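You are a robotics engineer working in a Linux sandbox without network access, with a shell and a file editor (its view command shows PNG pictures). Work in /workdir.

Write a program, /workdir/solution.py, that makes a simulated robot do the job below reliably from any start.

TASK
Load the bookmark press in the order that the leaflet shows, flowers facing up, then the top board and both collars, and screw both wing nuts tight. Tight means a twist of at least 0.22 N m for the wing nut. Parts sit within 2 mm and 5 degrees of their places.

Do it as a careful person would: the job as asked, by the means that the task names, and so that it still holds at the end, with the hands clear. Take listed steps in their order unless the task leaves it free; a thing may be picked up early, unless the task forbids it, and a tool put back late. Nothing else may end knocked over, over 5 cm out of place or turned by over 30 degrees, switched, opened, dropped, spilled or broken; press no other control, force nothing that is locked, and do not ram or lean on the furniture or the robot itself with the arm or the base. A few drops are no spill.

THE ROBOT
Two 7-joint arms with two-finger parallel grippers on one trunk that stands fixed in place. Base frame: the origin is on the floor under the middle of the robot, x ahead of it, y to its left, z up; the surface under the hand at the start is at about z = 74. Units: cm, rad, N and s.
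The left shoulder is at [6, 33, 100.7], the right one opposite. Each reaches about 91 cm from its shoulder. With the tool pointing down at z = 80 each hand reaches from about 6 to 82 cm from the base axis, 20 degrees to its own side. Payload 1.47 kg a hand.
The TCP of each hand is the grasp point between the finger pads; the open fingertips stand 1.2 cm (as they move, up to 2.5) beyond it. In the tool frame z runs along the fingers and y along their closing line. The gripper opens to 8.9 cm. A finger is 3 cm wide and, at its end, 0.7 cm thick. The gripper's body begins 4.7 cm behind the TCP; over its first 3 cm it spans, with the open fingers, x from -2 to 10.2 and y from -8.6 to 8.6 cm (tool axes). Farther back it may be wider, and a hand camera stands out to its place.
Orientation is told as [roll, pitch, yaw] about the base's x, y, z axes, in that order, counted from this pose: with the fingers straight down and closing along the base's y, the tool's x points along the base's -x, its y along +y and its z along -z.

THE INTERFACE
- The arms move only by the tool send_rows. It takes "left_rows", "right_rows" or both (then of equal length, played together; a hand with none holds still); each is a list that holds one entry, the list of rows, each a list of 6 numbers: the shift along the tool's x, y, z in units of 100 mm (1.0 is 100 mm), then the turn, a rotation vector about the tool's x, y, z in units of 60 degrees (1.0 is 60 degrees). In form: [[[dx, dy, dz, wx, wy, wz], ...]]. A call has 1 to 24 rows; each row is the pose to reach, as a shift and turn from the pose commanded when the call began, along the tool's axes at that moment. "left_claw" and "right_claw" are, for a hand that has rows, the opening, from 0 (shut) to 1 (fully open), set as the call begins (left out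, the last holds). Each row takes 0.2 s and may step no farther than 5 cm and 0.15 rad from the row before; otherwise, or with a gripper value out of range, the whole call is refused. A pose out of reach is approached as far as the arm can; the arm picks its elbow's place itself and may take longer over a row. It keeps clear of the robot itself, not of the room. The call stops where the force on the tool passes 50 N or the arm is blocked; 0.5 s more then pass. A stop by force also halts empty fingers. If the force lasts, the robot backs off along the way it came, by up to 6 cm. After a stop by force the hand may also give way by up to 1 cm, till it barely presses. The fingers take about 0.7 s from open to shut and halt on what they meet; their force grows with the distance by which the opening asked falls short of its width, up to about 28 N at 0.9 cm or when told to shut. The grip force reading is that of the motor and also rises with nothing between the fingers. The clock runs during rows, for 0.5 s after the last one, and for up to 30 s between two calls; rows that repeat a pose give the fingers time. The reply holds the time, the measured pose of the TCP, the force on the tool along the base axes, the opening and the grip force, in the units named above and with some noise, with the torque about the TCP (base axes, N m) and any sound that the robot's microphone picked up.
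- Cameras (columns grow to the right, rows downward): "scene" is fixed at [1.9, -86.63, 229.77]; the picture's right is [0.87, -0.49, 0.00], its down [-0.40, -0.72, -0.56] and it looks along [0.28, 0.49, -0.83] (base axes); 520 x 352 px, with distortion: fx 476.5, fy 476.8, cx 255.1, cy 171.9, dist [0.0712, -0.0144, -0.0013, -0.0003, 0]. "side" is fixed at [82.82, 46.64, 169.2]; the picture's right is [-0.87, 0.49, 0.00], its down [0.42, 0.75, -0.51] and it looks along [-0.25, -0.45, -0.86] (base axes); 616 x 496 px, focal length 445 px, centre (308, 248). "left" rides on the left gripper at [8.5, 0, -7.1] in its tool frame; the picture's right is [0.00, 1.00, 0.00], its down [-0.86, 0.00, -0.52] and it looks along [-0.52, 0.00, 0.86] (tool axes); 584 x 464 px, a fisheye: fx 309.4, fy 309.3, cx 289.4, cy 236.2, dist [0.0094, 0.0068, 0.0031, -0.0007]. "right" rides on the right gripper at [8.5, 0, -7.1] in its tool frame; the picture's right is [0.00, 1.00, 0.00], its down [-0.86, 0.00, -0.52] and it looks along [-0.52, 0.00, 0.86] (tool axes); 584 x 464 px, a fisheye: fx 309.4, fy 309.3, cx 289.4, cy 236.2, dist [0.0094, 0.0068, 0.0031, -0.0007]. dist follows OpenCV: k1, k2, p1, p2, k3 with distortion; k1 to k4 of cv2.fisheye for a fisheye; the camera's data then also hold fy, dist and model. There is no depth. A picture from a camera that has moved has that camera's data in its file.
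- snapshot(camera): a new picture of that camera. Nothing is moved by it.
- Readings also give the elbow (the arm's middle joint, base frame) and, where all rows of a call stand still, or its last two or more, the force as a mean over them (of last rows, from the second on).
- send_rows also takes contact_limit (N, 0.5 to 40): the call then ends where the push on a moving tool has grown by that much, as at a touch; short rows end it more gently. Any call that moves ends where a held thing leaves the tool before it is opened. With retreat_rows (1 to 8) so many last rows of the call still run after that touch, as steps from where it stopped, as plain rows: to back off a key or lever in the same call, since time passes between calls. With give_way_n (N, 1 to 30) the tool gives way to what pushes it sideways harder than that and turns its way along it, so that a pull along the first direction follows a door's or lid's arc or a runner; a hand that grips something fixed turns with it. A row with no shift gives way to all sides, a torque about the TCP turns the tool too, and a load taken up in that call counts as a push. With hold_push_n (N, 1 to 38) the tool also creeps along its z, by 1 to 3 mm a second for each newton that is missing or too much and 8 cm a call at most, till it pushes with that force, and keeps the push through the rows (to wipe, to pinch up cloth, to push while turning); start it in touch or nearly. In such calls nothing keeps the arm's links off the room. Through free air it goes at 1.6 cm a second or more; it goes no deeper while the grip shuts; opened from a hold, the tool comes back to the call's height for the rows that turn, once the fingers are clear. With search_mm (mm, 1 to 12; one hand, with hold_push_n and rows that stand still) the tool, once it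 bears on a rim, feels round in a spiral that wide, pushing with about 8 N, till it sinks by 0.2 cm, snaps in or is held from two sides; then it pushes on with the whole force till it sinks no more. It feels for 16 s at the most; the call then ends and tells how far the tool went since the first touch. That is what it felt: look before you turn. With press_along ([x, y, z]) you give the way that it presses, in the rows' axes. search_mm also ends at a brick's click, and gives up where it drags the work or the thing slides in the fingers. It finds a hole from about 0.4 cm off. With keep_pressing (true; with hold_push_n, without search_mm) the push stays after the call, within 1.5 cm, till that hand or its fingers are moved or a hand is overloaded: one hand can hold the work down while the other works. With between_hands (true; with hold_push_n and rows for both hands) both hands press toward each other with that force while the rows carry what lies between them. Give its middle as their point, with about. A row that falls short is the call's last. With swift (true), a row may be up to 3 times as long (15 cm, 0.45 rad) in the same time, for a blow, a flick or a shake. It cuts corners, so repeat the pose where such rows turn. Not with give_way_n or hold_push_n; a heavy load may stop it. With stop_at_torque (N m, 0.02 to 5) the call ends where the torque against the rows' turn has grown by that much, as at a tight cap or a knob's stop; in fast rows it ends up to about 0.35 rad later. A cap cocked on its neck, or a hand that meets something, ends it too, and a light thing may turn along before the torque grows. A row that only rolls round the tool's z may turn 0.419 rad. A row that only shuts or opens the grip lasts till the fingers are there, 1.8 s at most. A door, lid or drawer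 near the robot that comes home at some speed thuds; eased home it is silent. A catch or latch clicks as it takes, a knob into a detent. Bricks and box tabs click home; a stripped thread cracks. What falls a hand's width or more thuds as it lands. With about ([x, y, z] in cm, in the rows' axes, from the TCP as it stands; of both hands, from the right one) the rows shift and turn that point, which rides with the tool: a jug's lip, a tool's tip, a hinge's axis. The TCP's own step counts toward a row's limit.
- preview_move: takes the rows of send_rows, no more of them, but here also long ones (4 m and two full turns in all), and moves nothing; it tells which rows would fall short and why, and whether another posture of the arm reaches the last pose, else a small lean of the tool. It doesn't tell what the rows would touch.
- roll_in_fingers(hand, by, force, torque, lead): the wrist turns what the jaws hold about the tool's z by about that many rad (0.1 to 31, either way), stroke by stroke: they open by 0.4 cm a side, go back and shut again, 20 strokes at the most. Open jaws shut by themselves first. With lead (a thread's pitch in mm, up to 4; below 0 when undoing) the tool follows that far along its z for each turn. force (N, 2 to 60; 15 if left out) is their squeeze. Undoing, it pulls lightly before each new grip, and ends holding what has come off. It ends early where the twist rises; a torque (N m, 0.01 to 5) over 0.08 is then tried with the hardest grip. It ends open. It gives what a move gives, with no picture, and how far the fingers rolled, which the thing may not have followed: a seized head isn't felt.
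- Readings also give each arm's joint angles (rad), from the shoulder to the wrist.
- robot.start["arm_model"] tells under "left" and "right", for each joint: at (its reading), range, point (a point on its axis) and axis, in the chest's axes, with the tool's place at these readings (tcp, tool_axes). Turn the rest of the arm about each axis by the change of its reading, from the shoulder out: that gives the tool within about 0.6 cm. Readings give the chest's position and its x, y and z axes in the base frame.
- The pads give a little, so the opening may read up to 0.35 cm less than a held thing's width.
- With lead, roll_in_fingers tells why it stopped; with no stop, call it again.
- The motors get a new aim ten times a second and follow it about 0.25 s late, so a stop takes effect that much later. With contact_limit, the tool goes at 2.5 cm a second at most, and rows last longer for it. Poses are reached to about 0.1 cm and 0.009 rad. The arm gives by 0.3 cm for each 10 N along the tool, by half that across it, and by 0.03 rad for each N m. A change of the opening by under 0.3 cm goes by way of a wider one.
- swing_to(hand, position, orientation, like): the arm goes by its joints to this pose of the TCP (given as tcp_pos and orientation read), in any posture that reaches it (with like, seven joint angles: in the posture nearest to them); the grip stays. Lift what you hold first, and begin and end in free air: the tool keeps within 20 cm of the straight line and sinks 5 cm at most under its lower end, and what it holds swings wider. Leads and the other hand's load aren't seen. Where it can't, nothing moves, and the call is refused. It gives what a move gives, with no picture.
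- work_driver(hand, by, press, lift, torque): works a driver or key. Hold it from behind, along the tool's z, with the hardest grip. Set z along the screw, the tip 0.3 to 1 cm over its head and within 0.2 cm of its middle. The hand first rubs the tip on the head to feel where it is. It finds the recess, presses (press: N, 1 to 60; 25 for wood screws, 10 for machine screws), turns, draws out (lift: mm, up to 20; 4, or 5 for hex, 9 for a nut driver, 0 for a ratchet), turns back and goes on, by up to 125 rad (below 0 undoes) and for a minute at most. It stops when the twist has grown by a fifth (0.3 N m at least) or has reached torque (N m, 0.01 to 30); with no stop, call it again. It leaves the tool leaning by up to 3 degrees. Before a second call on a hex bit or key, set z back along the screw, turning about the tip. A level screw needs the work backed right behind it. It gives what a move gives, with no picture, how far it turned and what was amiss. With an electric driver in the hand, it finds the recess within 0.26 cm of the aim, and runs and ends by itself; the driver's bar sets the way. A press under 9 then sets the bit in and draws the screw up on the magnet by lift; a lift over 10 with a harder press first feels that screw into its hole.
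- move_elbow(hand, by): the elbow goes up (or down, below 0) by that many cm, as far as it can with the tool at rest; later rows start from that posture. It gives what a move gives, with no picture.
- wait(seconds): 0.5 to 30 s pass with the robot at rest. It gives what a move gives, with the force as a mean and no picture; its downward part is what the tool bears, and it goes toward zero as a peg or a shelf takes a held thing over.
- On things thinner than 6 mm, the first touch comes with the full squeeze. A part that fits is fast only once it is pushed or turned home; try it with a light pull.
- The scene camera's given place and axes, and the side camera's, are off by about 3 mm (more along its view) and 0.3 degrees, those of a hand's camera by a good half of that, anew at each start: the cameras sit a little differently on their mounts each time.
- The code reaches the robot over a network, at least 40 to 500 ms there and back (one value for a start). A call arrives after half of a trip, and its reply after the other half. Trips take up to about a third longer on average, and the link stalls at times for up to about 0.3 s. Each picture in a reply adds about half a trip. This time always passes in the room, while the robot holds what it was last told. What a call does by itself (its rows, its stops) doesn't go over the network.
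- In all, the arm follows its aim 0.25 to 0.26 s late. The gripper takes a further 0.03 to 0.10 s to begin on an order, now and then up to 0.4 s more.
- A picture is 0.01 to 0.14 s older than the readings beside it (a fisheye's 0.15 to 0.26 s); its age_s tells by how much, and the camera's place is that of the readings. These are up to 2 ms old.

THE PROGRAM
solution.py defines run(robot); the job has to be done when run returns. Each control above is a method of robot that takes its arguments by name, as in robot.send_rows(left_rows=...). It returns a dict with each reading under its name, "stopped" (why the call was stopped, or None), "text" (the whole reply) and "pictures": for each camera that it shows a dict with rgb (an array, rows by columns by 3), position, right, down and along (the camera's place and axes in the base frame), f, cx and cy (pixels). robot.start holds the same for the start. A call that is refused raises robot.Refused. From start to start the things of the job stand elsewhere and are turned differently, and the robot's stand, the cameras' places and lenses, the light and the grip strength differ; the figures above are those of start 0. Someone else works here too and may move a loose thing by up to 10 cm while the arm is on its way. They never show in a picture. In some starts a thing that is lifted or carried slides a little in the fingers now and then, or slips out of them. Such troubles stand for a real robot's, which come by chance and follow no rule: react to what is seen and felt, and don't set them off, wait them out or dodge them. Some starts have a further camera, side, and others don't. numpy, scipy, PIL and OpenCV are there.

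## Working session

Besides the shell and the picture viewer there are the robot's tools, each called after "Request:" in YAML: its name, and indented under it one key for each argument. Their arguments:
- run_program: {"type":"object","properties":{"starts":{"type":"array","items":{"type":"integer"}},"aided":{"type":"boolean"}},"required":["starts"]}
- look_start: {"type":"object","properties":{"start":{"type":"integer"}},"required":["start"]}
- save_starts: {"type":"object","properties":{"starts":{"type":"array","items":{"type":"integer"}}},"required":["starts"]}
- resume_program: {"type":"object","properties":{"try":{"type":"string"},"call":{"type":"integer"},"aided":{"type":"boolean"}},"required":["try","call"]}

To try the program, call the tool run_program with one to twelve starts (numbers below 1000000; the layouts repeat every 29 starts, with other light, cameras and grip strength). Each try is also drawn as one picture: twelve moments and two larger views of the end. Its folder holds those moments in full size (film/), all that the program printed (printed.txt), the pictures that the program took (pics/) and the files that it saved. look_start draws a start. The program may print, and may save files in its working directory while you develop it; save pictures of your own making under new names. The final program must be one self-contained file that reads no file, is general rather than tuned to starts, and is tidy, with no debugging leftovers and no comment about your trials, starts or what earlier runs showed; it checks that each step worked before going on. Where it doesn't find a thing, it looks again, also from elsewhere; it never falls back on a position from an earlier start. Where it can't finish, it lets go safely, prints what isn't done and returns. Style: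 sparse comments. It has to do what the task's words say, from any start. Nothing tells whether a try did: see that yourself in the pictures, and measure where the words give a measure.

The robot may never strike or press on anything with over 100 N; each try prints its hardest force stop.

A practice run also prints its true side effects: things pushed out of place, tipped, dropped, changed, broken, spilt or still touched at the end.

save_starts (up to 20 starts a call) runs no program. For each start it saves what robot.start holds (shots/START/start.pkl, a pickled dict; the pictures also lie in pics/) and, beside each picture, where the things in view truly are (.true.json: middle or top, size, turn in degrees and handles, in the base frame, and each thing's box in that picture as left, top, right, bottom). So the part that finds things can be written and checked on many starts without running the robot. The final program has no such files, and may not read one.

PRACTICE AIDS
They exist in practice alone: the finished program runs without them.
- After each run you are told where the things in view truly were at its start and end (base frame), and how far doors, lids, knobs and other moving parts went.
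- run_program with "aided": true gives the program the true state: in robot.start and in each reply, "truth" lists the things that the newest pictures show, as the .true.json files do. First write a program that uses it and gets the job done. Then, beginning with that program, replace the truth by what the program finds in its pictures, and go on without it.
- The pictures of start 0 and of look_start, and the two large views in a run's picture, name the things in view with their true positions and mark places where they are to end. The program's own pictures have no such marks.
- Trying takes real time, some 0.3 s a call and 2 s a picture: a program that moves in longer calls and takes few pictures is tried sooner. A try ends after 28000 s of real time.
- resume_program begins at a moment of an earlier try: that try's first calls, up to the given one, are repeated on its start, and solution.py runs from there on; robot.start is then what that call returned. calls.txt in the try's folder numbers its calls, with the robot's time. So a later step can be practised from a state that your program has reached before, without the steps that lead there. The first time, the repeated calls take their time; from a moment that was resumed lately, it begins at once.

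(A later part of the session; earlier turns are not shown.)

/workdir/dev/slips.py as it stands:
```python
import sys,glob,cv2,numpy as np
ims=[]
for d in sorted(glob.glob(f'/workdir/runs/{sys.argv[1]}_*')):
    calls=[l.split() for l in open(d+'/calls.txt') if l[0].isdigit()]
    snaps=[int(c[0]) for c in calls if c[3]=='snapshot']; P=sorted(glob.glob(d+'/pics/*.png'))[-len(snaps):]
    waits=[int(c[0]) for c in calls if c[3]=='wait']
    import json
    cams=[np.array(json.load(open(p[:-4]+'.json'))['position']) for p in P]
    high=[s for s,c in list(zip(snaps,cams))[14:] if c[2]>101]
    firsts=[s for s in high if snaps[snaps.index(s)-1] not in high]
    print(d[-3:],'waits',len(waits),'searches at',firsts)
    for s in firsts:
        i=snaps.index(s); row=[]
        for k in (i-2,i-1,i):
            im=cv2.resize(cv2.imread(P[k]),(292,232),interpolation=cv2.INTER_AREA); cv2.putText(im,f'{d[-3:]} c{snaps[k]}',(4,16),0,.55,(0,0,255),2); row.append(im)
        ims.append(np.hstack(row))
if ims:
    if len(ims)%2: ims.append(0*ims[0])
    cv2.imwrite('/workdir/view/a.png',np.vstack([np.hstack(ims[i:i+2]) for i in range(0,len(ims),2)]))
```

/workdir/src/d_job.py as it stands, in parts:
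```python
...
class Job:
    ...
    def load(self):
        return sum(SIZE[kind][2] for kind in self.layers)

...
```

Request:
run_program:
  starts: [600,601,602,603,604,605,606,607,608,609,610,611]

```text
start 600: the program ran to its end; ended at 939 s after 516 calls; force stops 0; side effects: none; picture: runs/044_start600/film.png
truly, at the start (base frame, cm): press base middle [55.1, -4.6, 77.6], turned -91.0 degrees; felt pad middle [63.6, 25.2, 75.4], turned -81.0 degrees; pink blotter middle [47.2, -34.1, 75.3], turned -102.0 degrees; corrugated card middle [47.4, 22.7, 75.4], turned -81.0 degrees; white blotter middle [55.5, 23.9, 75.3], turned -81.0 degrees; corrugated card middle [55.2, -35.9, 75.4], turned -102.0 degrees; blue blotter middle [39.2, -32.4, 75.3], turned -102.0 degrees; felt pad middle [63.2, -37.6, 75.4], turned -102.0 degrees; top board middle [75.3, 30.0, 75.8], turned -86.0 degrees; brass collar middle [65.0, 3.0, 74.5], turned -159.0 degrees; brass collar middle [62.5, 7.1, 74.5], turned 79.0 degrees; wing nut middle [47.7, 2.8, 75.0], turned -114.0 degrees; wing nut middle [74.9, 11.8, 75.0], turned 99.0 degrees; layer rest middle [51.2, -35.0, 74.6], turned -102.0 degrees; layer rest middle [59.6, 24.5, 74.6], turned -81.0 degrees; leaflet middle [89.1, -4.0, 87.3], turned -90.0 degrees
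truly, at the end (base frame, cm): press base middle [55.0, -5.0, 77.6], turned -94.0 degrees; felt pad middle [54.9, -5.1, 78.0], turned -94.0 degrees; pink blotter middle [55.0, -5.1, 76.2], turned -94.0 degrees; corrugated card middle [55.1, -5.1, 77.3], turned -93.0 degrees; white blotter middle [54.9, -5.1, 76.9], turned -94.0 degrees; corrugated card middle [55.0, -5.1, 76.6], turned -94.0 degrees; blue blotter middle [55.1, -5.1, 77.6], turned -94.0 degrees; felt pad middle [55.1, -5.0, 75.8], turned -94.0 degrees; top board middle [55.1, -5.2, 78.9], turned -93.0 degrees; brass collar middle [55.6, 3.7, 80.0], turned -161.0 degrees; brass collar middle [54.5, -13.8, 80.0], turned 66.0 degrees; wing nut middle [55.6, 3.8, 81.5], turned -39.0 degrees; wing nut middle [54.4, -13.8, 81.5], turned 144.0 degrees; layer rest middle [51.2, -35.0, 74.6], turned -102.0 degrees

start 601: the program ran to its end; ended at 1075 s after 523 calls; force stops 0; side effects: none; picture: runs/044_start601/film.png
truly, at the start (base frame, cm): press base middle [52.5, 10.2, 77.6], turned -4.0 degrees; felt pad middle [65.0, 32.4, 75.4], turned -96.0 degrees; pink blotter middle [48.1, -27.2, 75.3], turned -93.0 degrees; corrugated card middle [48.7, 34.1, 75.4], turned -96.0 degrees; white blotter middle [56.9, 33.2, 75.3], turned -96.0 degrees; corrugated card middle [56.3, -27.6, 75.4], turned -93.0 degrees; blue blotter middle [39.9, -26.8, 75.3], turned -93.0 degrees; felt pad middle [64.5, -28.0, 75.4], turned -93.0 degrees; top board middle [80.3, 38.1, 75.5], turned 173.0 degrees; brass collar middle [69.6, -3.2, 74.5], turned 141.0 degrees; brass collar middle [46.2, -9.0, 74.5], turned -100.0 degrees; wing nut middle [36.1, 9.7, 75.0], turned 151.0 degrees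; wing nut middle [43.5, 2.0, 75.0], turned 22.0 degrees; layer rest middle [52.2, -27.4, 74.6], turned -93.0 degrees; layer rest middle [60.9, 32.8, 74.6], turned -96.0 degrees
truly, at the end (base frame, cm): press base middle [52.5, 10.1, 77.6], turned -5.0 degrees; felt pad middle [52.5, 10.2, 78.0], turned 175.0 degrees; pink blotter middle [52.7, 10.1, 76.2], turned 175.0 degrees; corrugated card middle [52.5, 10.2, 77.3], turned 175.0 degrees; white blotter middle [52.5, 10.2, 76.9], turned 175.0 degrees; corrugated card middle [52.5, 10.2, 76.6], turned 175.0 degrees; blue blotter middle [52.4, 10.1, 77.6], turned 175.0 degrees; felt pad middle [52.7, 10.1, 75.8], turned 175.0 degrees; top board middle [52.6, 10.1, 78.9], turned 176.0 degrees; brass collar middle [61.3, 9.5, 80.0], turned 149.0 degrees; brass collar middle [43.8, 10.8, 80.0], turned -87.0 degrees; wing nut middle [61.3, 9.4, 81.5], turned 42.0 degrees; wing nut middle [43.8, 10.8, 81.5], turned 55.0 degrees; layer rest middle [52.2, -27.4, 74.6], turned -93.0 degrees

start 602: the program ran to its end; ended at 1131 s after 601 calls; force stops 0; side effects: none; picture: runs/044_start602/film.png
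truly, at the start (base frame, cm): press base middle [67.8, 8.5, 77.6], turned -94.0 degrees; felt pad middle [68.9, 37.9, 75.4], turned -99.0 degrees; pink blotter middle [66.0, -16.7, 75.3], turned -97.0 degrees; corrugated card middle [52.7, 40.5, 75.4], turned -99.0 degrees; white blotter middle [60.8, 39.2, 75.3], turned -99.0 degrees; corrugated card middle [74.2, -17.7, 75.4], turned -97.0 degrees; blue blotter middle [57.9, -15.8, 75.3], turned -97.0 degrees; felt pad middle [82.3, -18.6, 75.4], turned -97.0 degrees; top board middle [90.2, 45.4, 74.6], turned -96.0 degrees; brass collar middle [59.5, 17.5, 74.5], turned 89.0 degrees; brass collar middle [49.2, 13.3, 74.5], turned -20.0 degrees; wing nut middle [82.6, 10.2, 75.0], turned 108.0 degrees; wing nut middle [46.6, -1.3, 75.0], turned -148.0 degrees
truly, at the end (base frame, cm): press base middle [67.9, 8.5, 77.6], turned -97.0 degrees; felt pad middle [68.0, 8.5, 75.8], turned 83.0 degrees; pink blotter middle [68.0, 8.5, 76.2], turned -97.0 degrees; corrugated card middle [67.8, 8.5, 76.6], turned 83.0 degrees; white blotter middle [67.9, 8.5, 76.9], turned 83.0 degrees; corrugated card middle [68.0, 8.4, 77.3], turned -97.0 degrees; blue blotter middle [68.0, 8.5, 77.6], turned -97.0 degrees; felt pad middle [68.0, 8.5, 78.0], turned -97.0 degrees; top board middle [68.0, 8.5, 78.9], turned 83.0 degrees; brass collar middle [69.0, 17.2, 80.0], turned 116.0 degrees; brass collar middle [66.9, -0.3, 80.0], turned -19.0 degrees; wing nut middle [66.8, -0.3, 81.5], turned -10.0 degrees; wing nut middle [68.9, 17.2, 81.5], turned -173.0 degrees

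start 603: the program ran to its end; ended at 969 s after 506 calls; force stops 0; side effects: none; picture: runs/044_start603/film.png
truly, at the start (base frame, cm): press base middle [46.1, 0.5, 77.6], turned -173.0 degrees; felt pad middle [64.4, 26.2, 75.4], turned -82.0 degrees; pink blotter middle [54.9, -29.9, 75.3], turned -86.0 degrees; corrugated card middle [48.1, 23.8, 75.4], turned -82.0 degrees; white blotter middle [56.2, 25.0, 75.3], turned -82.0 degrees; corrugated card middle [63.0, -29.3, 75.4], turned -86.0 degrees; blue blotter middle [46.7, -30.5, 75.3], turned -86.0 degrees; felt pad middle [71.2, -28.7, 75.4], turned -86.0 degrees; top board middle [82.3, 25.1, 74.9], turned -178.0 degrees; brass collar middle [69.9, 3.8, 74.5], turned 46.0 degrees; brass collar middle [54.4, -16.3, 74.5], turned 173.0 degrees; wing nut middle [61.0, -12.1, 75.0], turned -109.0 degrees; wing nut middle [42.8, -8.2, 75.0], turned 156.0 degrees; layer rest middle [60.3, 25.6, 74.6], turned -82.0 degrees; layer rest middle [58.9, -29.6, 74.6], turned -86.0 degrees
truly, at the end (base frame, cm): press base middle [46.0, 0.8, 77.6], turned -178.0 degrees; felt pad middle [46.1, 0.8, 78.0], turned 2.0 degrees; pink blotter middle [46.2, 0.7, 76.2], turned 2.0 degrees; corrugated card middle [46.1, 0.8, 77.3], turned 2.0 degrees; white blotter middle [46.1, 0.8, 76.9], turned 2.0 degrees; corrugated card middle [46.2, 0.7, 76.6], turned 2.0 degrees; blue blotter middle [46.1, 0.6, 77.6], turned 2.0 degrees; felt pad middle [46.1, 0.8, 75.8], turned 2.0 degrees; top board middle [46.0, 0.7, 78.9], turned -177.0 degrees; brass collar middle [54.8, 1.1, 80.0], turned 28.0 degrees; brass collar middle [37.2, 0.3, 80.0], turned 165.0 degrees; wing nut middle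 [37.2, 0.4, 81.5], turned -46.0 degrees; wing nut middle [54.8, 1.2, 81.5], turned 153.0 degrees

start 604: the program ran to its end; ended at 1175 s after 586 calls; force stops 0; side effects: none; picture: runs/044_start604/film.png
truly, at the start (base frame, cm): press base middle [51.0, 2.6, 77.6], turned 180.0 degrees; felt pad middle [66.6, 21.9, 75.4], turned -96.0 degrees; pink blotter middle [51.5, -38.9, 75.3], turned -77.0 degrees; corrugated card middle [50.3, 23.8, 75.4], turned -96.0 degrees; white blotter middle [58.4, 22.9, 75.3], turned -96.0 degrees; corrugated card middle [59.5, -37.0, 75.4], turned -77.0 degrees; blue blotter middle [43.5, -40.7, 75.3], turned -77.0 degrees; felt pad middle [67.5, -35.2, 75.4], turned -77.0 degrees; top board middle [74.7, 21.0, 75.8], turned -96.0 degrees; brass collar middle [68.3, -1.4, 74.5], turned -36.0 degrees; brass collar middle [62.2, -7.9, 74.5], turned 72.0 degrees; wing nut middle [57.1, -7.1, 75.0], turned -152.0 degrees; wing nut middle [49.1, -16.4, 75.0], turned -115.0 degrees; layer rest middle [62.5, 22.4, 74.6], turned -96.0 degrees; layer rest middle [55.5, -37.9, 74.6], turned -77.0 degrees
truly, at the end (base frame, cm): press base middle [50.8, 2.7, 77.6], turned 179.0 degrees; felt pad middle [50.9, 2.8, 78.0], turned -1.0 degrees; pink blotter middle [50.8, 2.7, 76.2], turned -2.0 degrees; corrugated card middle [50.9, 2.7, 77.3], turned -1.0 degrees; white blotter middle [50.9, 2.8, 76.9], turned -1.0 degrees; corrugated card middle [50.9, 2.7, 76.6], turned -1.0 degrees; blue blotter middle [50.9, 2.8, 77.6], turned -2.0 degrees; felt pad middle [50.9, 2.7, 75.8], turned -2.0 degrees; top board middle [50.9, 2.8, 78.9], turned 179.0 degrees; brass collar middle [59.6, 2.5,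 80.0], turned -32.0 degrees; brass collar middle [42.1, 2.9, 80.0], turned 81.0 degrees; wing nut middle [42.0, 2.9, 81.5], turned -147.0 degrees; wing nut middle [59.6, 2.5, 81.5], turned -141.0 degrees; layer rest middle [55.5, -37.9, 74.6], turned -77.0 degrees

start 605: the program ran to its end; ended at 967 s after 511 calls; force stops 0; side effects: none; picture: runs/044_start605/film.png
truly, at the start (base frame, cm): press base middle [58.6, -1.6, 77.6], turned -95.0 degrees; felt pad middle [61.8, 22.5, 75.4], turned -107.0 degrees; pink blotter middle [56.7, -34.1, 75.3], turned -98.0 degrees; corrugated card middle [46.1, 27.4, 75.4], turned -107.0 degrees; white blotter middle [54.0, 25.0, 75.3], turned -107.0 degrees; corrugated card middle [64.8, -35.2, 75.4], turned -98.0 degrees; blue blotter middle [48.6, -32.9, 75.3], turned -98.0 degrees; felt pad middle [73.0, -36.4, 75.4], turned -98.0 degrees; top board middle [69.6, 20.1, 75.8], turned -107.0 degrees; brass collar middle [41.8, 2.0, 74.5], turned 112.0 degrees; brass collar middle [65.5, -19.0, 74.5], turned 12.0 degrees; wing nut middle [71.2, -8.4, 75.0], turned 33.0 degrees; wing nut middle [44.2, -6.4, 75.0], turned 96.0 degrees; layer rest middle [57.9, 23.7, 74.6], turned -107.0 degrees; layer rest middle [60.8, -34.7, 74.6], turned -98.0 degrees
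truly, at the end (base frame, cm): press base middle [58.5, -1.6, 77.6], turned -102.0 degrees; felt pad middle [58.5, -1.7, 78.0], turned 78.0 degrees; pink blotter middle [58.6, -1.7, 76.2], turned -102.0 degrees; corrugated card middle [58.6, -1.6, 77.3], turned 78.0 degrees; white blotter middle [58.5, -1.7, 76.9], turned 77.0 degrees; corrugated card middle [58.5, -1.7, 76.6], turned -103.0 degrees; blue blotter middle [58.6, -1.6, 77.6], turned -102.0 degrees; felt pad middle [58.5, -1.7, 75.8], turned -102.0 degrees; top board middle [58.6, -1.6, 78.9], turned 78.0 degrees; brass collar middle [60.3, 6.9, 80.0], turned 124.0 degrees; brass collar middle [56.7, -10.2, 80.0], turned 12.0 degrees; wing nut middle [60.3, 7.0, 81.5], turned 44.0 degrees; wing nut middle [56.6, -10.2, 81.5], turned 22.0 degrees; layer rest middle [60.8, -34.7, 74.6], turned -98.0 degrees

start 606: the program ran to its end; ended at 1106 s after 541 calls; force stops 0; side effects: none; picture: runs/044_start606/film.png
truly, at the start (base frame, cm): press base middle [54.4, 18.6, 77.6], turned 179.0 degrees; felt pad middle [69.2, 38.6, 75.4], turned -98.0 degrees; pink blotter middle [51.5, -4.2, 75.3], turned -105.0 degrees; corrugated card middle [52.9, 40.9, 75.4], turned -98.0 degrees; white blotter middle [61.0, 39.8, 75.3], turned -98.0 degrees; corrugated card middle [59.4, -6.4, 75.4], turned -105.0 degrees; blue blotter middle [43.6, -2.0, 75.3], turned -105.0 degrees; felt pad middle [67.3, -8.6, 75.4], turned -105.0 degrees; top board middle [86.2, 32.0, 74.6], turned 46.0 degrees; brass collar middle [74.3, 21.0, 74.5], turned 47.0 degrees; brass collar middle [61.5, 25.5, 74.5], turned -139.0 degrees; wing nut middle [80.2, 3.8, 75.0], turned 150.0 degrees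; wing nut middle [63.7, 12.5, 75.0], turned -167.0 degrees; layer rest middle [55.4, -5.3, 74.6], turned -105.0 degrees; layer rest middle [65.1, 39.2, 74.6], turned -98.0 degrees; leaflet middle [94.7, -1.8, 87.3], turned -89.0 degrees
truly, at the end (base frame, cm): press base middle [54.2, 18.4, 77.6], turned 176.0 degrees; felt pad middle [54.2, 18.5, 78.0], turned 176.0 degrees; pink blotter middle [54.3, 18.5, 76.2], turned 176.0 degrees; corrugated card middle [54.1, 18.5, 77.3], turned 176.0 degrees; white blotter middle [54.2, 18.5, 76.9], turned 176.0 degrees; corrugated card middle [54.3, 18.6, 76.6], turned 176.0 degrees; blue blotter middle [54.2, 18.5, 77.6], turned -4.0 degrees; felt pad middle [54.2, 18.5, 75.8], turned 176.0 degrees; top board middle [54.3, 18.5, 78.9], turned -4.0 degrees; brass collar middle [62.9, 17.9, 80.0], turned 50.0 degrees; brass collar middle [45.4, 19.1, 80.0], turned 153.0 degrees; wing nut middle [62.9, 17.8, 81.5], turned 173.0 degrees; wing nut middle [45.4, 19.1, 81.5], turned 172.0 degrees

start 607: the program ran to its end; ended at 1230 s after 612 calls; force stops 0; side effects: none; picture: runs/044_start607/film.png
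truly, at the start (base frame, cm): press base middle [60.5, 1.3, 77.6], turned 83.0 degrees; felt pad middle [58.6, 33.2, 75.4], turned -85.0 degrees; pink blotter middle [46.1, -29.1, 75.3], turned -106.0 degrees; corrugated card middle [42.3, 31.6, 75.4], turned -85.0 degrees; white blotter middle [50.5, 32.4, 75.3], turned -85.0 degrees; corrugated card middle [53.9, -31.4, 75.4], turned -106.0 degrees; blue blotter middle [38.2, -26.8, 75.3], turned -106.0 degrees; felt pad middle [61.8, -33.6, 75.4], turned -106.0 degrees; top board middle [66.8, 34.0, 75.8], turned -85.0 degrees; brass collar middle [39.1, -7.2, 74.5], turned 129.0 degrees; brass collar middle [55.7, 18.9, 74.5], turned 167.0 degrees; wing nut middle [47.2, 0.5, 75.0], turned 141.0 degrees; wing nut middle [73.0, -10.3, 75.0], turned 173.0 degrees; layer rest middle [50.0, -30.2, 74.6], turned -106.0 degrees; layer rest middle [54.6, 32.8, 74.6], turned -85.0 degrees
truly, at the end (base frame, cm): press base middle [60.5, 1.1, 77.6], turned 83.0 degrees; felt pad middle [60.5, 1.1, 78.0], turned -97.0 degrees; pink blotter middle [60.6, 1.1, 76.2], turned -97.0 degrees; corrugated card middle [60.5, 1.0, 77.3], turned -97.0 degrees; white blotter middle [60.5, 1.1, 76.9], turned -97.0 degrees; corrugated card middle [60.6, 1.1, 76.6], turned -97.0 degrees; blue blotter middle [60.6, 1.0, 77.6], turned -97.0 degrees; felt pad middle [60.6, 1.1, 75.8], turned -97.0 degrees; top board middle [60.6, 1.1, 78.9], turned -97.0 degrees; brass collar middle [61.6, 9.8, 80.0], turned 151.0 degrees; brass collar middle [59.5, -7.6, 80.0], turned 136.0 degrees; wing nut middle [61.6, 9.8, 81.5], turned 155.0 degrees; wing nut middle [59.4, -7.6, 81.5], turned 34.0 degrees; layer rest middle [50.0, -30.2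, 74.6], turned -106.0 degrees; layer rest middle [54.6, 32.8, 74.6], turned -85.0 degrees

start 608: the program ran to its end; ended at 1137 s after 575 calls; force stops 0; side effects: none; picture: runs/044_start608/film.png
truly, at the start (base frame, cm): press base middle [61.3, 3.3, 77.6], turned -71.0 degrees; felt pad middle [63.9, 32.4, 75.4], turned -76.0 degrees; pink blotter middle [58.1, -29.9, 75.3], turned -87.0 degrees; corrugated card middle [48.0, 28.4, 75.4], turned -76.0 degrees; white blotter middle [55.9, 30.4, 75.3], turned -76.0 degrees; corrugated card middle [66.3, -29.5, 75.4], turned -87.0 degrees; blue blotter middle [49.9, -30.3, 75.3], turned -87.0 degrees; felt pad middle [74.5, -29.1, 75.4], turned -87.0 degrees; top board middle [83.1, 36.6, 74.6], turned 112.0 degrees; brass collar middle [42.8, 2.5, 74.5], turned 173.0 degrees; brass collar middle [50.2, -6.2, 74.5], turned -80.0 degrees; wing nut middle [78.1, -14.7, 75.0], turned 126.0 degrees; wing nut middle [47.9, -0.4, 75.0], turned -118.0 degrees; layer rest middle [62.2, -29.7, 74.6], turned -87.0 degrees; layer rest middle [59.9, 31.4, 74.6], turned -76.0 degrees
truly, at the end (base frame, cm): press base middle [61.1, 3.5, 77.6], turned -70.0 degrees; felt pad middle [61.2, 3.5, 78.0], turned -70.0 degrees; pink blotter middle [61.2, 3.4, 76.2], turned -70.0 degrees; corrugated card middle [61.1, 3.4, 77.3], turned -70.0 degrees; white blotter middle [61.1, 3.4, 76.9], turned -70.0 degrees; corrugated card middle [61.3, 3.5, 76.6], turned -70.0 degrees; blue blotter middle [61.2, 3.4, 77.6], turned -70.0 degrees; felt pad middle [61.2, 3.6, 75.8], turned -70.0 degrees; top board middle [61.1, 3.4, 78.9], turned 110.0 degrees; brass collar middle [64.2, -4.7,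 80.0], turned -174.0 degrees; brass collar middle [58.1, 11.7, 80.0], turned -55.0 degrees; wing nut middle [64.2, -4.7, 81.5], turned 142.0 degrees; wing nut middle [58.1, 11.8, 81.5], turned -21.0 degrees

start 609: the program ran to its end; ended at 1349 s after 599 calls; force stops 0; side effects: none; picture: runs/044_start609/film.png
truly, at the start (base frame, cm): press base middle [45.9, 0.6, 77.6], turned -161.0 degrees; felt pad middle [66.6, 26.7, 75.4], turned -99.0 degrees; pink blotter middle [51.1, -30.3, 75.3], turned -81.0 degrees; corrugated card middle [50.4, 29.4, 75.4], turned -99.0 degrees; white blotter middle [58.5, 28.1, 75.3], turned -99.0 degrees; corrugated card middle [59.2, -29.0, 75.4], turned -81.0 degrees; blue blotter middle [43.0, -31.6, 75.3], turned -81.0 degrees; felt pad middle [67.3, -27.6, 75.4], turned -81.0 degrees; top board middle [74.7, 25.4, 75.8], turned -99.0 degrees; brass collar middle [88.3, 27.1, 74.5], turned -155.0 degrees; brass collar middle [60.9, -2.5, 74.5], turned 4.0 degrees; wing nut middle [77.2, 3.5, 75.0], turned 58.0 degrees; wing nut middle [71.4, 8.8, 75.0], turned -34.0 degrees; layer rest middle [55.1, -29.6, 74.6], turned -81.0 degrees; layer rest middle [62.5, 27.4, 74.6], turned -99.0 degrees
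truly, at the end (base frame, cm): press base middle [45.4, 1.0, 77.6], turned -165.0 degrees; felt pad middle [45.5, 0.9, 78.0], turned -165.0 degrees; pink blotter middle [45.4, 0.9, 76.2], turned 15.0 degrees; corrugated card middle [45.5, 0.9, 77.3], turned -165.0 degrees; white blotter middle [45.5, 0.9, 76.9], turned -165.0 degrees; corrugated card middle [45.3, 0.8, 76.6], turned 15.0 degrees; blue blotter middle [45.4, 0.9, 77.6], turned 15.0 degrees; felt pad middle [45.4, 1.0, 75.8], turned 15.0 degrees; top board middle [45.4, 0.8, 78.9], turned -165.0 degrees; brass collar middle [53.8, 3.3, 80.0], turned 170.0 degrees; brass collar middle [36.9, -1.5, 80.0], turned -19.0 degrees; wing nut middle [53.9, 3.3, 81.5], turned -135.0 degrees; wing nut middle [36.9, -1.4, 81.5], turned -33.0 degrees; layer rest middle [55.1, -29.6, 74.6], turned -81.0 degrees

start 610: the program ran to its end; ended at 1158 s after 527 calls; force stops 0; side effects: none; picture: runs/044_start610/film.png
truly, at the start (base frame, cm): press base middle [62.5, 11.7, 77.6], turned 9.0 degrees; felt pad middle [58.8, 36.0, 75.4], turned -82.0 degrees; pink blotter middle [51.0, -22.0, 75.3], turned -91.0 degrees; corrugated card middle [42.6, 33.7, 75.4], turned -82.0 degrees; white blotter middle [50.7, 34.9, 75.3], turned -82.0 degrees; corrugated card middle [59.2, -22.1, 75.4], turned -91.0 degrees; blue blotter middle [42.8, -21.9, 75.3], turned -91.0 degrees; felt pad middle [67.4, -22.2, 75.4], turned -91.0 degrees; top board middle [70.3, 43.9, 75.8], turned 61.0 degrees; brass collar middle [39.8, -5.0, 74.5], turned -176.0 degrees; brass collar middle [43.6, 7.7, 74.5], turned -95.0 degrees; wing nut middle [39.3, 4.2, 75.0], turned 97.0 degrees; wing nut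 middle [63.2, -0.8, 75.0], turned -119.0 degrees; layer rest middle [54.8, 35.4, 74.6], turned -82.0 degrees; layer rest middle [55.1, -22.0, 74.6], turned -91.0 degrees
truly, at the end (base frame, cm): press base middle [62.2, 12.2, 77.6], turned 3.0 degrees; felt pad middle [62.3, 12.2, 78.0], turned 3.0 degrees; pink blotter middle [62.2, 12.1, 76.2], turned -177.0 degrees; corrugated card middle [62.2, 12.1, 76.6], turned 3.0 degrees; white blotter middle [62.3, 12.3, 76.9], turned 3.0 degrees; corrugated card middle [62.3, 12.2, 77.3], turned -177.0 degrees; blue blotter middle [62.3, 12.2, 77.6], turned -177.0 degrees; felt pad middle [62.3, 12.2, 75.8], turned -177.0 degrees; top board middle [62.3, 12.1, 78.9], turned 3.0 degrees; brass collar middle [53.5, 11.7, 80.0], turned -145.0 degrees; brass collar middle [71.0, 12.6, 80.0], turned -90.0 degrees; wing nut middle [71.0, 12.6, 81.5], turned 166.0 degrees; wing nut middle [53.4, 11.7, 81.5], turned -17.0 degrees; layer rest middle [54.8, 35.4, 74.6], turned -82.0 degrees

start 611: the program ran to its end; ended at 1109 s after 548 calls; force stops 0; side effects: none; picture: runs/044_start611/film.png
truly, at the start (base frame, cm): press base middle [64.1, -2.7, 77.6], turned -107.0 degrees; felt pad middle [64.8, 24.2, 75.4], turned -87.0 degrees; pink blotter middle [59.8, -31.7, 75.3], turned -82.0 degrees; corrugated card middle [48.5, 23.4, 75.4], turned -87.0 degrees; white blotter middle [56.6, 23.8, 75.3], turned -87.0 degrees; corrugated card middle [67.9, -30.5, 75.4], turned -82.0 degrees; blue blotter middle [51.7, -32.8, 75.3], turned -82.0 degrees; felt pad middle [76.0, -29.4, 75.4], turned -82.0 degrees; top board middle [73.0, 24.7, 75.8], turned -87.0 degrees; brass collar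 middle [48.8, 7.0, 74.5], turned 128.0 degrees; brass collar middle [48.2, -12.3, 74.5], turned -104.0 degrees; wing nut middle [79.9, -8.2, 75.0], turned 11.0 degrees; wing nut middle [46.5, -1.9, 75.0], turned 33.0 degrees; layer rest middle [60.7, 24.0, 74.6], turned -87.0 degrees; layer rest middle [63.9, -31.1, 74.6], turned -82.0 degrees
truly, at the end (base frame, cm): press base middle [63.5, -2.9, 77.6], turned -111.0 degrees; felt pad middle [63.7, -2.8, 78.0], turned -111.0 degrees; pink blotter middle [63.4, -2.9, 76.2], turned 70.0 degrees; corrugated card middle [63.5, -3.0, 77.3], turned -111.0 degrees; white blotter middle [63.5, -2.8, 76.9], turned -111.0 degrees; corrugated card middle [63.6, -2.9, 76.6], turned 69.0 degrees; blue blotter middle [63.5, -2.9, 77.6], turned 69.0 degrees; felt pad middle [63.5, -2.9, 75.8], turned 70.0 degrees; top board middle [63.6, -2.9, 78.9], turned -111.0 degrees; brass collar middle [60.4, -11.2, 80.0], turned 119.0 degrees; brass collar middle [66.6, 5.3, 80.0], turned -94.0 degrees; wing nut middle [60.4, -11.1, 81.5], turned 32.0 degrees; wing nut middle [66.6, 5.3, 81.5], turned -4.0 degrees
```

```bash
cd /workdir; for d in runs/044_*; do echo "$d printed: $(wc -c < $d/printed.txt)"; done; python dev/slips.py 044; ls runs/044_start600; tail -22 runs/044_start600/calls.txt | cut -c1-260; sed -n 1,60p src/a_head.py
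```

```text
runs/044_start600 printed: 0
runs/044_start601 printed: 0
runs/044_start602 printed: 0
runs/044_start603 printed: 0
runs/044_start604 printed: 0
runs/044_start605 printed: 0
runs/044_start606 printed: 0
runs/044_start607 printed: 0
runs/044_start608 printed: 0
runs/044_start609 printed: 0
runs/044_start610 printed: 0
runs/044_start611 printed: 0
600 waits 4 searches at []
601 waits 4 searches at []
602 waits 7 searches at [211, 596]
603 waits 4 searches at []
604 waits 10 searches at [158, 174, 211]
605 waits 4 searches at []
606 waits 6 searches at []
607 waits 10 searches at [242, 252]
608 waits 7 searches at [161, 388]
609 waits 9 searches at [93, 112, 162]
610 waits 4 searches at [368, 522]
611 waits 6 searches at []
calls.txt
film
film.png
pics
printed.txt
solution.py
495 905.7 s send_rows
496 906.9 s send_rows
497 908.7 s send_rows
498 909.9 s send_rows
499 911.1 s send_rows
500 912.3 s send_rows
501 913.4 s send_rows
502 914.6 s send_rows
503 915.8 s send_rows
504 917.0 s send_rows
505 918.2 s send_rows
506 919.4 s send_rows
507 920.6 s send_rows
508 921.8 s send_rows
509 922.9 s send_rows
510 925.3 s send_rows
511 927.3 s send_rows
512 930.8 s send_rows
513 930.8 s snapshot
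514 932.3 s send_rows
515 934.3 s send_rows
516 939.3 s send_rows
"""Loads the bookmark press and screws its wing nuts tight. Units: cm, rad, N."""
import contextlib
import functools
import itertools

import cv2
import numpy as np
from scipy.spatial.transform import Rotation

TABLE, TABLE_HUES = 74.0, (-0.33, -0.72)
ORDER = ("felt", "pink", "card", "white", "card", "blue", "felt", "board")
PLAIN = ("card", "felt", "glare")
SIZE = {
    "base": (23.0, 5.8, 1.6), "board": (20.6, 5.2, 1.2), "felt": (20.6, 5.2, 0.5),
    "card": (20.6, 5.2, 0.4), "pink": (20.6, 5.2, 0.3), "white": (20.6, 5.2, 0.3),
    "blue": (20.6, 5.2, 0.3), "collar": (2.0, 2.0, 1.0), "nut": (3.8, 1.5, 2.1),
    "toppled collar": (1.0, 2.0, 1.95), "toppled nut": (2.8, 3.6, 1.5), "rest": (13.2, 33.0, 1.2),
}
STUD_X, STUD_R, STUD_TOP, TIP_R, HOLE_R = 8.8, 0.3, 7.3, 0.225, 0.425
TIP_Z = TABLE + STUD_TOP
HUB_R, HUB_TOP, LEAD_IN, PITCH = 0.735, 0.88, 0.25, 0.1
RAIL_TOP, RAIL_X, SLOTS = 1.2, 6.2, (-12.3, -4.1, 4.1, 12.3)
FULL_OPENING = 8.86
TIGHT = 0.36
UP = np.array([0.0, 0.0, 1.0])


class Trouble(Exception):
    """A step that could not be done."""


class Lost(Exception):
    """A part is not where it should be; the argument is where it was last known."""


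class Unreached(Exception):
    """An arm did not get to a pose that was thought to be within its reach."""


def vec(*values):
    return np.array(values, float)


def norm(v):
    return np.linalg.norm(v, axis=-1)


def rot(*v):
    return Rotation.from_rotvec(v).as_matrix()


def rotvec(R):
    return Rotation.from_matrix(R).as_rotvec()


def rot_onto(a, b):
    """The least rotation that takes the unit vector a to b."""
    axis = np.cross(a, b)
    return rot(*axis / (norm(axis) + 1e-12) * np.arctan2(norm(axis), a @ b))
```

```bash
cd /workdir && cat dev/slips.py dev/rm.py; ls runs/044_start609/pics | head -20; ls runs/044_start609/pics | wc -l
```

```text
import sys,glob,cv2,numpy as np
ims=[]
for d in sorted(glob.glob(f'/workdir/runs/{sys.argv[1]}_*')):
    calls=[l.split() for l in open(d+'/calls.txt') if l[0].isdigit()]
    snaps=[int(c[0]) for c in calls if c[3]=='snapshot']; P=sorted(glob.glob(d+'/pics/*.png'))[-len(snaps):]
    waits=[int(c[0]) for c in calls if c[3]=='wait']
    import json
    cams=[np.array(json.load(open(p[:-4]+'.json'))['position']) for p in P]
    high=[s for s,c in list(zip(snaps,cams))[14:] if c[2]>101]
    firsts=[s for s in high if snaps[snaps.index(s)-1] not in high]
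    print(d[-3:],'waits',len(waits),'searches at',firsts)
    for s in firsts:
        i=snaps.index(s); row=[]
        for k in (i-2,i-1,i):
            im=cv2.resize(cv2.imread(P[k]),(292,232),interpolation=cv2.INTER_AREA); cv2.putText(im,f'{d[-3:]} c{snaps[k]}',(4,16),0,.55,(0,0,255),2); row.append(im)
        ims.append(np.hstack(row))
if ims:
    if len(ims)%2: ims.append(0*ims[0])
    cv2.imwrite('/workdir/view/a.png',np.vstack([np.hstack(ims[i:i+2]) for i in range(0,len(ims),2)]))
import sys,glob,cv2,numpy as np
def mont(run,calls,name,k=0.66,n=4):
    d=glob.glob(f'/workdir/runs/{run}*')[0]
    C=[l.split() for l in open(d+'/calls.txt') if l[0].isdigit()]
    snaps=[int(c[0]) for c in C if c[3]=='snapshot']; P=sorted(glob.glob(d+'/pics/*.png'))[-len(snaps):]
    print(run,'waits',[c[0] for c in C if c[3]=='wait'],'snaps',snaps)
    ims=[]
    for c in calls:
        i=int(np.argmin([abs(s-c) for s in snaps])); im=cv2.resize(cv2.imread(P[i]),None,fx=k,fy=k,interpolation=cv2.INTER_AREA); cv2.putText(im,str(snaps[i]),(4,16),0,.55,(0,0,255),2); ims.append(im)
    while len(ims)%n: ims.append(0*ims[0])
    if ims: cv2.imwrite(f'/workdir/view/{name}.png',np.vstack([np.hstack(ims[i:i+n]) for i in range(0,len(ims),n)]))
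if __name__=='__main__': mont(sys.argv[1],list(map(int,sys.argv[3:])),sys.argv[2])
000_left.json
000_left.png
000_right.json
000_right.png
000_scene.json
000_scene.png
000_side.json
000_side.png
005_left.json
005_left.png
008_left.json
008_left.png
010_left.json
010_left.png
013_left.json
013_left.png
016_left.json
016_left.png
019_left.json
019_left.png
256
```

View /workdir/view/a.png

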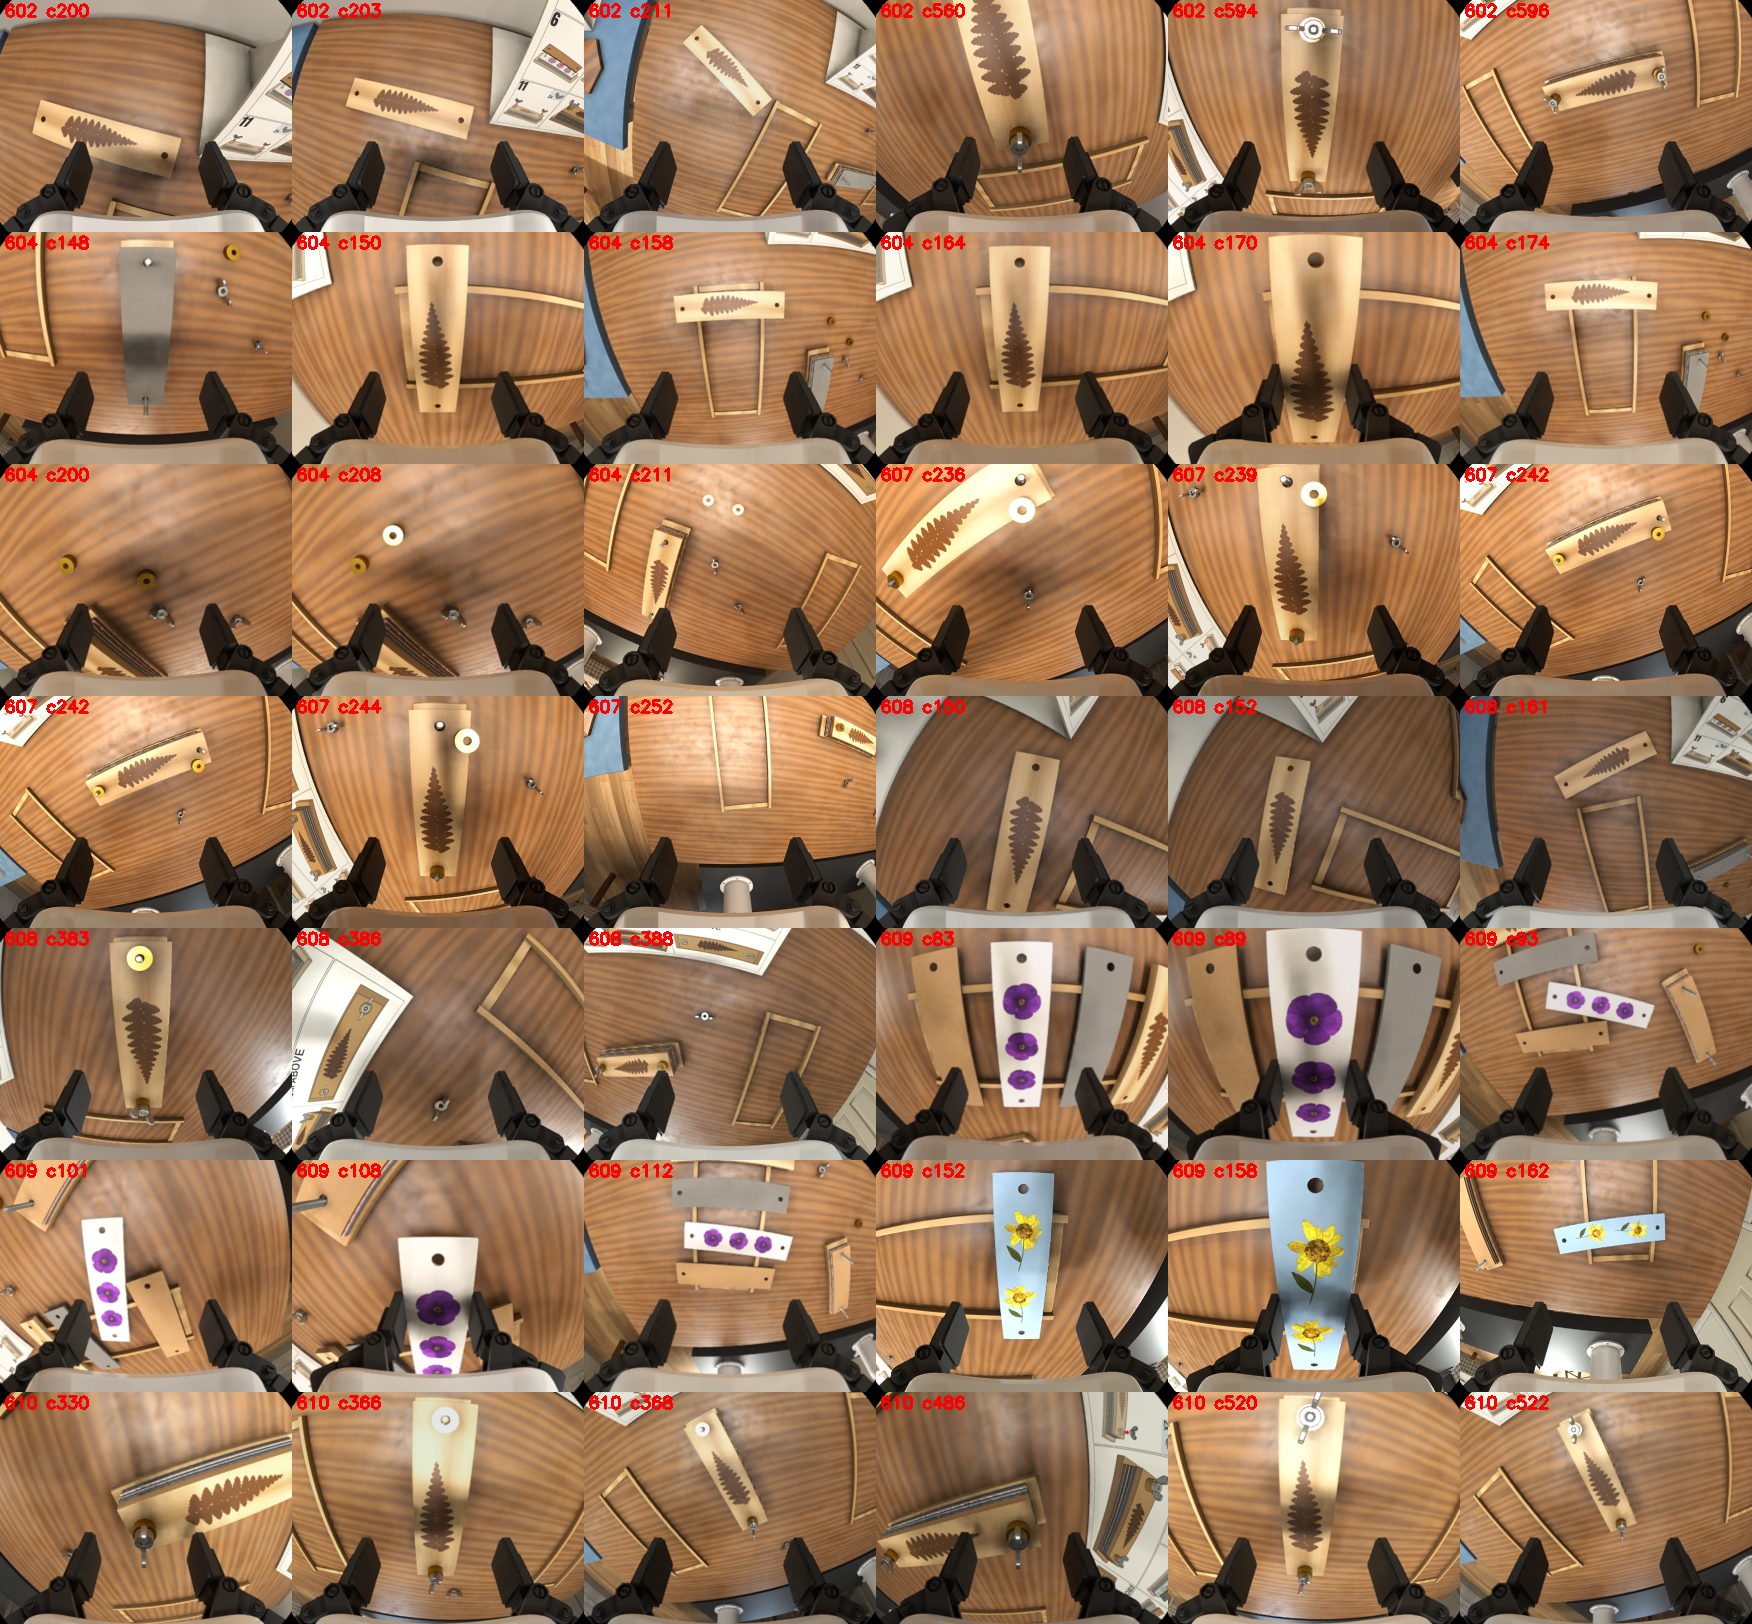

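```bash
cd /workdir && cat > dev/faces.py <<'E'
import sys,glob,cv2,json,numpy as np
rows=[]
for d in sorted(glob.glob(f'/workdir/runs/{sys.argv[1]}_*')):
    P=[p for p in sorted(glob.glob(d+'/pics/*.png')) if '000_' not in p]
    J=[json.load(open(p[:-4]+'.json')) for p in P]
    sel=[p for p,j in zip(P,J) if abs(j['position'][2]-92.9)<0.3 and abs(j['along'][2]+0.855)<0.02][:9]
    ims=[cv2.resize(cv2.imread(p)[:420,190:390],(96,200),interpolation=cv2.INTER_AREA) for p in sel]
    ims+=[0*ims[0]]*(9-len(ims)); r=np.hstack(ims); cv2.putText(r,d[-3:],(2,16),0,.55,(0,0,255),2); rows.append(r)
if len(rows)%2: rows.append(0*rows[0])
cv2.imwrite('/workdir/view/b.png',np.vstack([np.hstack(rows[i:i+2]) for i in range(0,len(rows),2)]))
E
python dev/faces.py 044; python dev/rm.py 044_start607 c 222 226 230 236 244 252 254 256 258 262 266 270; python dev/rm.py 044_start606 d; python dev/rm.py 044_start611 d; python dev/rm.py 044_start602 d; python dev/rm.py 044_start608 d; grep -n "robot.wait" -B12 -A6 src/c_arm.py
```

```text
044_start607 waits ['170', '177', '207', '225', '228', '269', '290', '454', '458', '475'] snaps [4, 6, 8, 10, 12, 14, 16, 19, 21, 23, 25, 27, 29, 31, 33, 39, 41, 43, 47, 49, 51, 57, 59, 61, 65, 67, 69, 76, 78, 80, 84, 86, 89, 95, 97, 99, 103, 105, 111, 113, 115, 119, 122, 128, 130, 132, 136, 138, 141, 147, 149, 151, 156, 159, 165, 168, 171, 175, 178, 182, 184, 186, 191, 194, 199, 203, 205, 210, 213, 215, 220, 223, 226, 233, 236, 239, 242, 244, 252, 255, 257, 262, 265, 267, 272, 274, 276, 278, 283, 286, 288, 295, 301, 307, 313, 319, 325, 331, 337, 343, 349, 355, 391, 425, 428, 430, 435, 443, 448, 451, 453, 463, 468, 471, 473, 479, 485, 491, 497, 503, 509, 515, 521, 527, 533, 539, 575, 609]
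044_start606 waits ['161', '196', '215', '233', '249', '408'] snaps [4, 6, 8, 10, 12, 14, 16, 19, 21, 23, 25, 27, 29, 31, 33, 39, 41, 43, 47, 49, 55, 57, 59, 63, 65, 71, 73, 75, 79, 82, 88, 90, 92, 96, 98, 104, 106, 108, 112, 114, 120, 123, 125, 129, 131, 137, 139, 141, 145, 147, 149, 156, 158, 165, 167, 174, 176, 178, 182, 184, 189, 192, 194, 199, 201, 203, 208, 211, 213, 219, 221, 223, 228, 237, 242, 245, 247, 253, 259, 265, 271, 277, 283, 289, 295, 301, 307, 313, 349, 381, 383, 388, 396, 401, 404, 406, 412, 418, 424, 430, 436, 442, 448, 454, 460, 466, 472, 508, 538]
044_start611 waits ['102', '163', '212', '250', '395', '411'] snaps [4, 6, 8, 10, 12, 14, 16, 19, 21, 23, 25, 27, 29, 31, 34, 40, 43, 45, 47, 49, 53, 56, 62, 65, 67, 71, 74, 80, 83, 85, 89, 92, 98, 100, 103, 106, 108, 112, 114, 120, 122, 124, 128, 131, 137, 140, 142, 146, 149, 155, 157, 159, 161, 164, 167, 169, 171, 175, 177, 179, 186, 188, 190, 192, 194, 198, 200, 205, 208, 210, 216, 218, 220, 225, 228, 230, 234, 236, 238, 243, 246, 248, 254, 260, 266, 272, 278, 284, 290, 296, 302, 308, 314, 350, 382, 385, 390, 399, 404, 407, 409, 415, 421, 427, 433, 439, 445, 451, 457, 463, 469, 475, 511, 545]
044_start602 waits ['167', '170', '173', '228', '261', '298', '460'] snaps [4, 6, 8, 10, 12, 14, 16, 19, 21, 23, 25, 27, 29, 31, 35, 37, 44, 47, 49, 53, 56, 62, 65, 67, 69, 71, 75, 78, 80, 87, 90, 92, 96, 99, 105, 108, 110, 114, 117, 123, 125, 127, 129, 131, 133, 135, 139, 142, 148, 151, 153, 157, 160, 166, 169, 177, 179, 185, 187, 189, 191, 193, 197, 200, 203, 211, 213, 215, 217, 223, 225, 232, 238, 241, 243, 247, 249, 254, 257, 259, 264, 266, 268, 273, 276, 278, 282, 284, 286, 291, 294, 296, 302, 308, 314, 320, 326, 332, 338, 344, 350, 356, 362, 398, 430, 433, 438, 447, 452, 456, 458, 464, 470, 476, 482, 488, 494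, 500, 506, 512, 518, 524, 560, 594, 596, 598]
044_start608 waits ['159', '178', '246', '404', '417', '421', '439'] snaps [4, 6, 8, 10, 12, 14, 16, 19, 21, 23, 25, 27, 29, 31, 33, 39, 41, 43, 47, 49, 55, 57, 59, 63, 65, 71, 73, 75, 77, 81, 84, 90, 92, 94, 98, 100, 106, 108, 110, 114, 117, 123, 125, 127, 131, 134, 140, 142, 144, 148, 150, 152, 161, 163, 165, 167, 173, 175, 182, 188, 190, 192, 196, 198, 203, 206, 208, 212, 214, 216, 221, 224, 226, 230, 232, 234, 239, 242, 244, 251, 257, 263, 269, 275, 281, 287, 293, 299, 305, 311, 347, 383, 386, 388, 390, 392, 394, 399, 408, 413, 416, 427, 432, 435, 437, 444, 450, 456, 462, 468, 474, 480, 486, 492, 498, 504, 540, 572]
117-            else:
118-                strides = norm(np.diff([np.zeros(3)] + [row.p for row in rows], axis=0))
119-                scatter, unsure = (0.06 + 0.05 * strides[-4:].max(), 0.035) if strides.any() else (0.2, 0.0)
120-                self.follow(part[-1], scatter, unsure)
121-                stopped = None if self.is_at(part[-1]) or not strides.any() else "fell short"
122-            if self.held and (stopped or self.opening < 0.7 * self.held_width):
123-                self.check_hold()
124-            if stopped:
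125-                return stopped
126-        return None
127-
128-    def rest(self, seconds=0.5):
129:        self.reply = self.robot.wait(seconds=seconds)
130-
131-    def check_hold(self):
132-        self.rest()
133-        if self.opening < (0.15 if self.held.small else 4):
134-            where, self.held = (self.pose * self.held.pose).p, None
135-            raise Lost(where)
```

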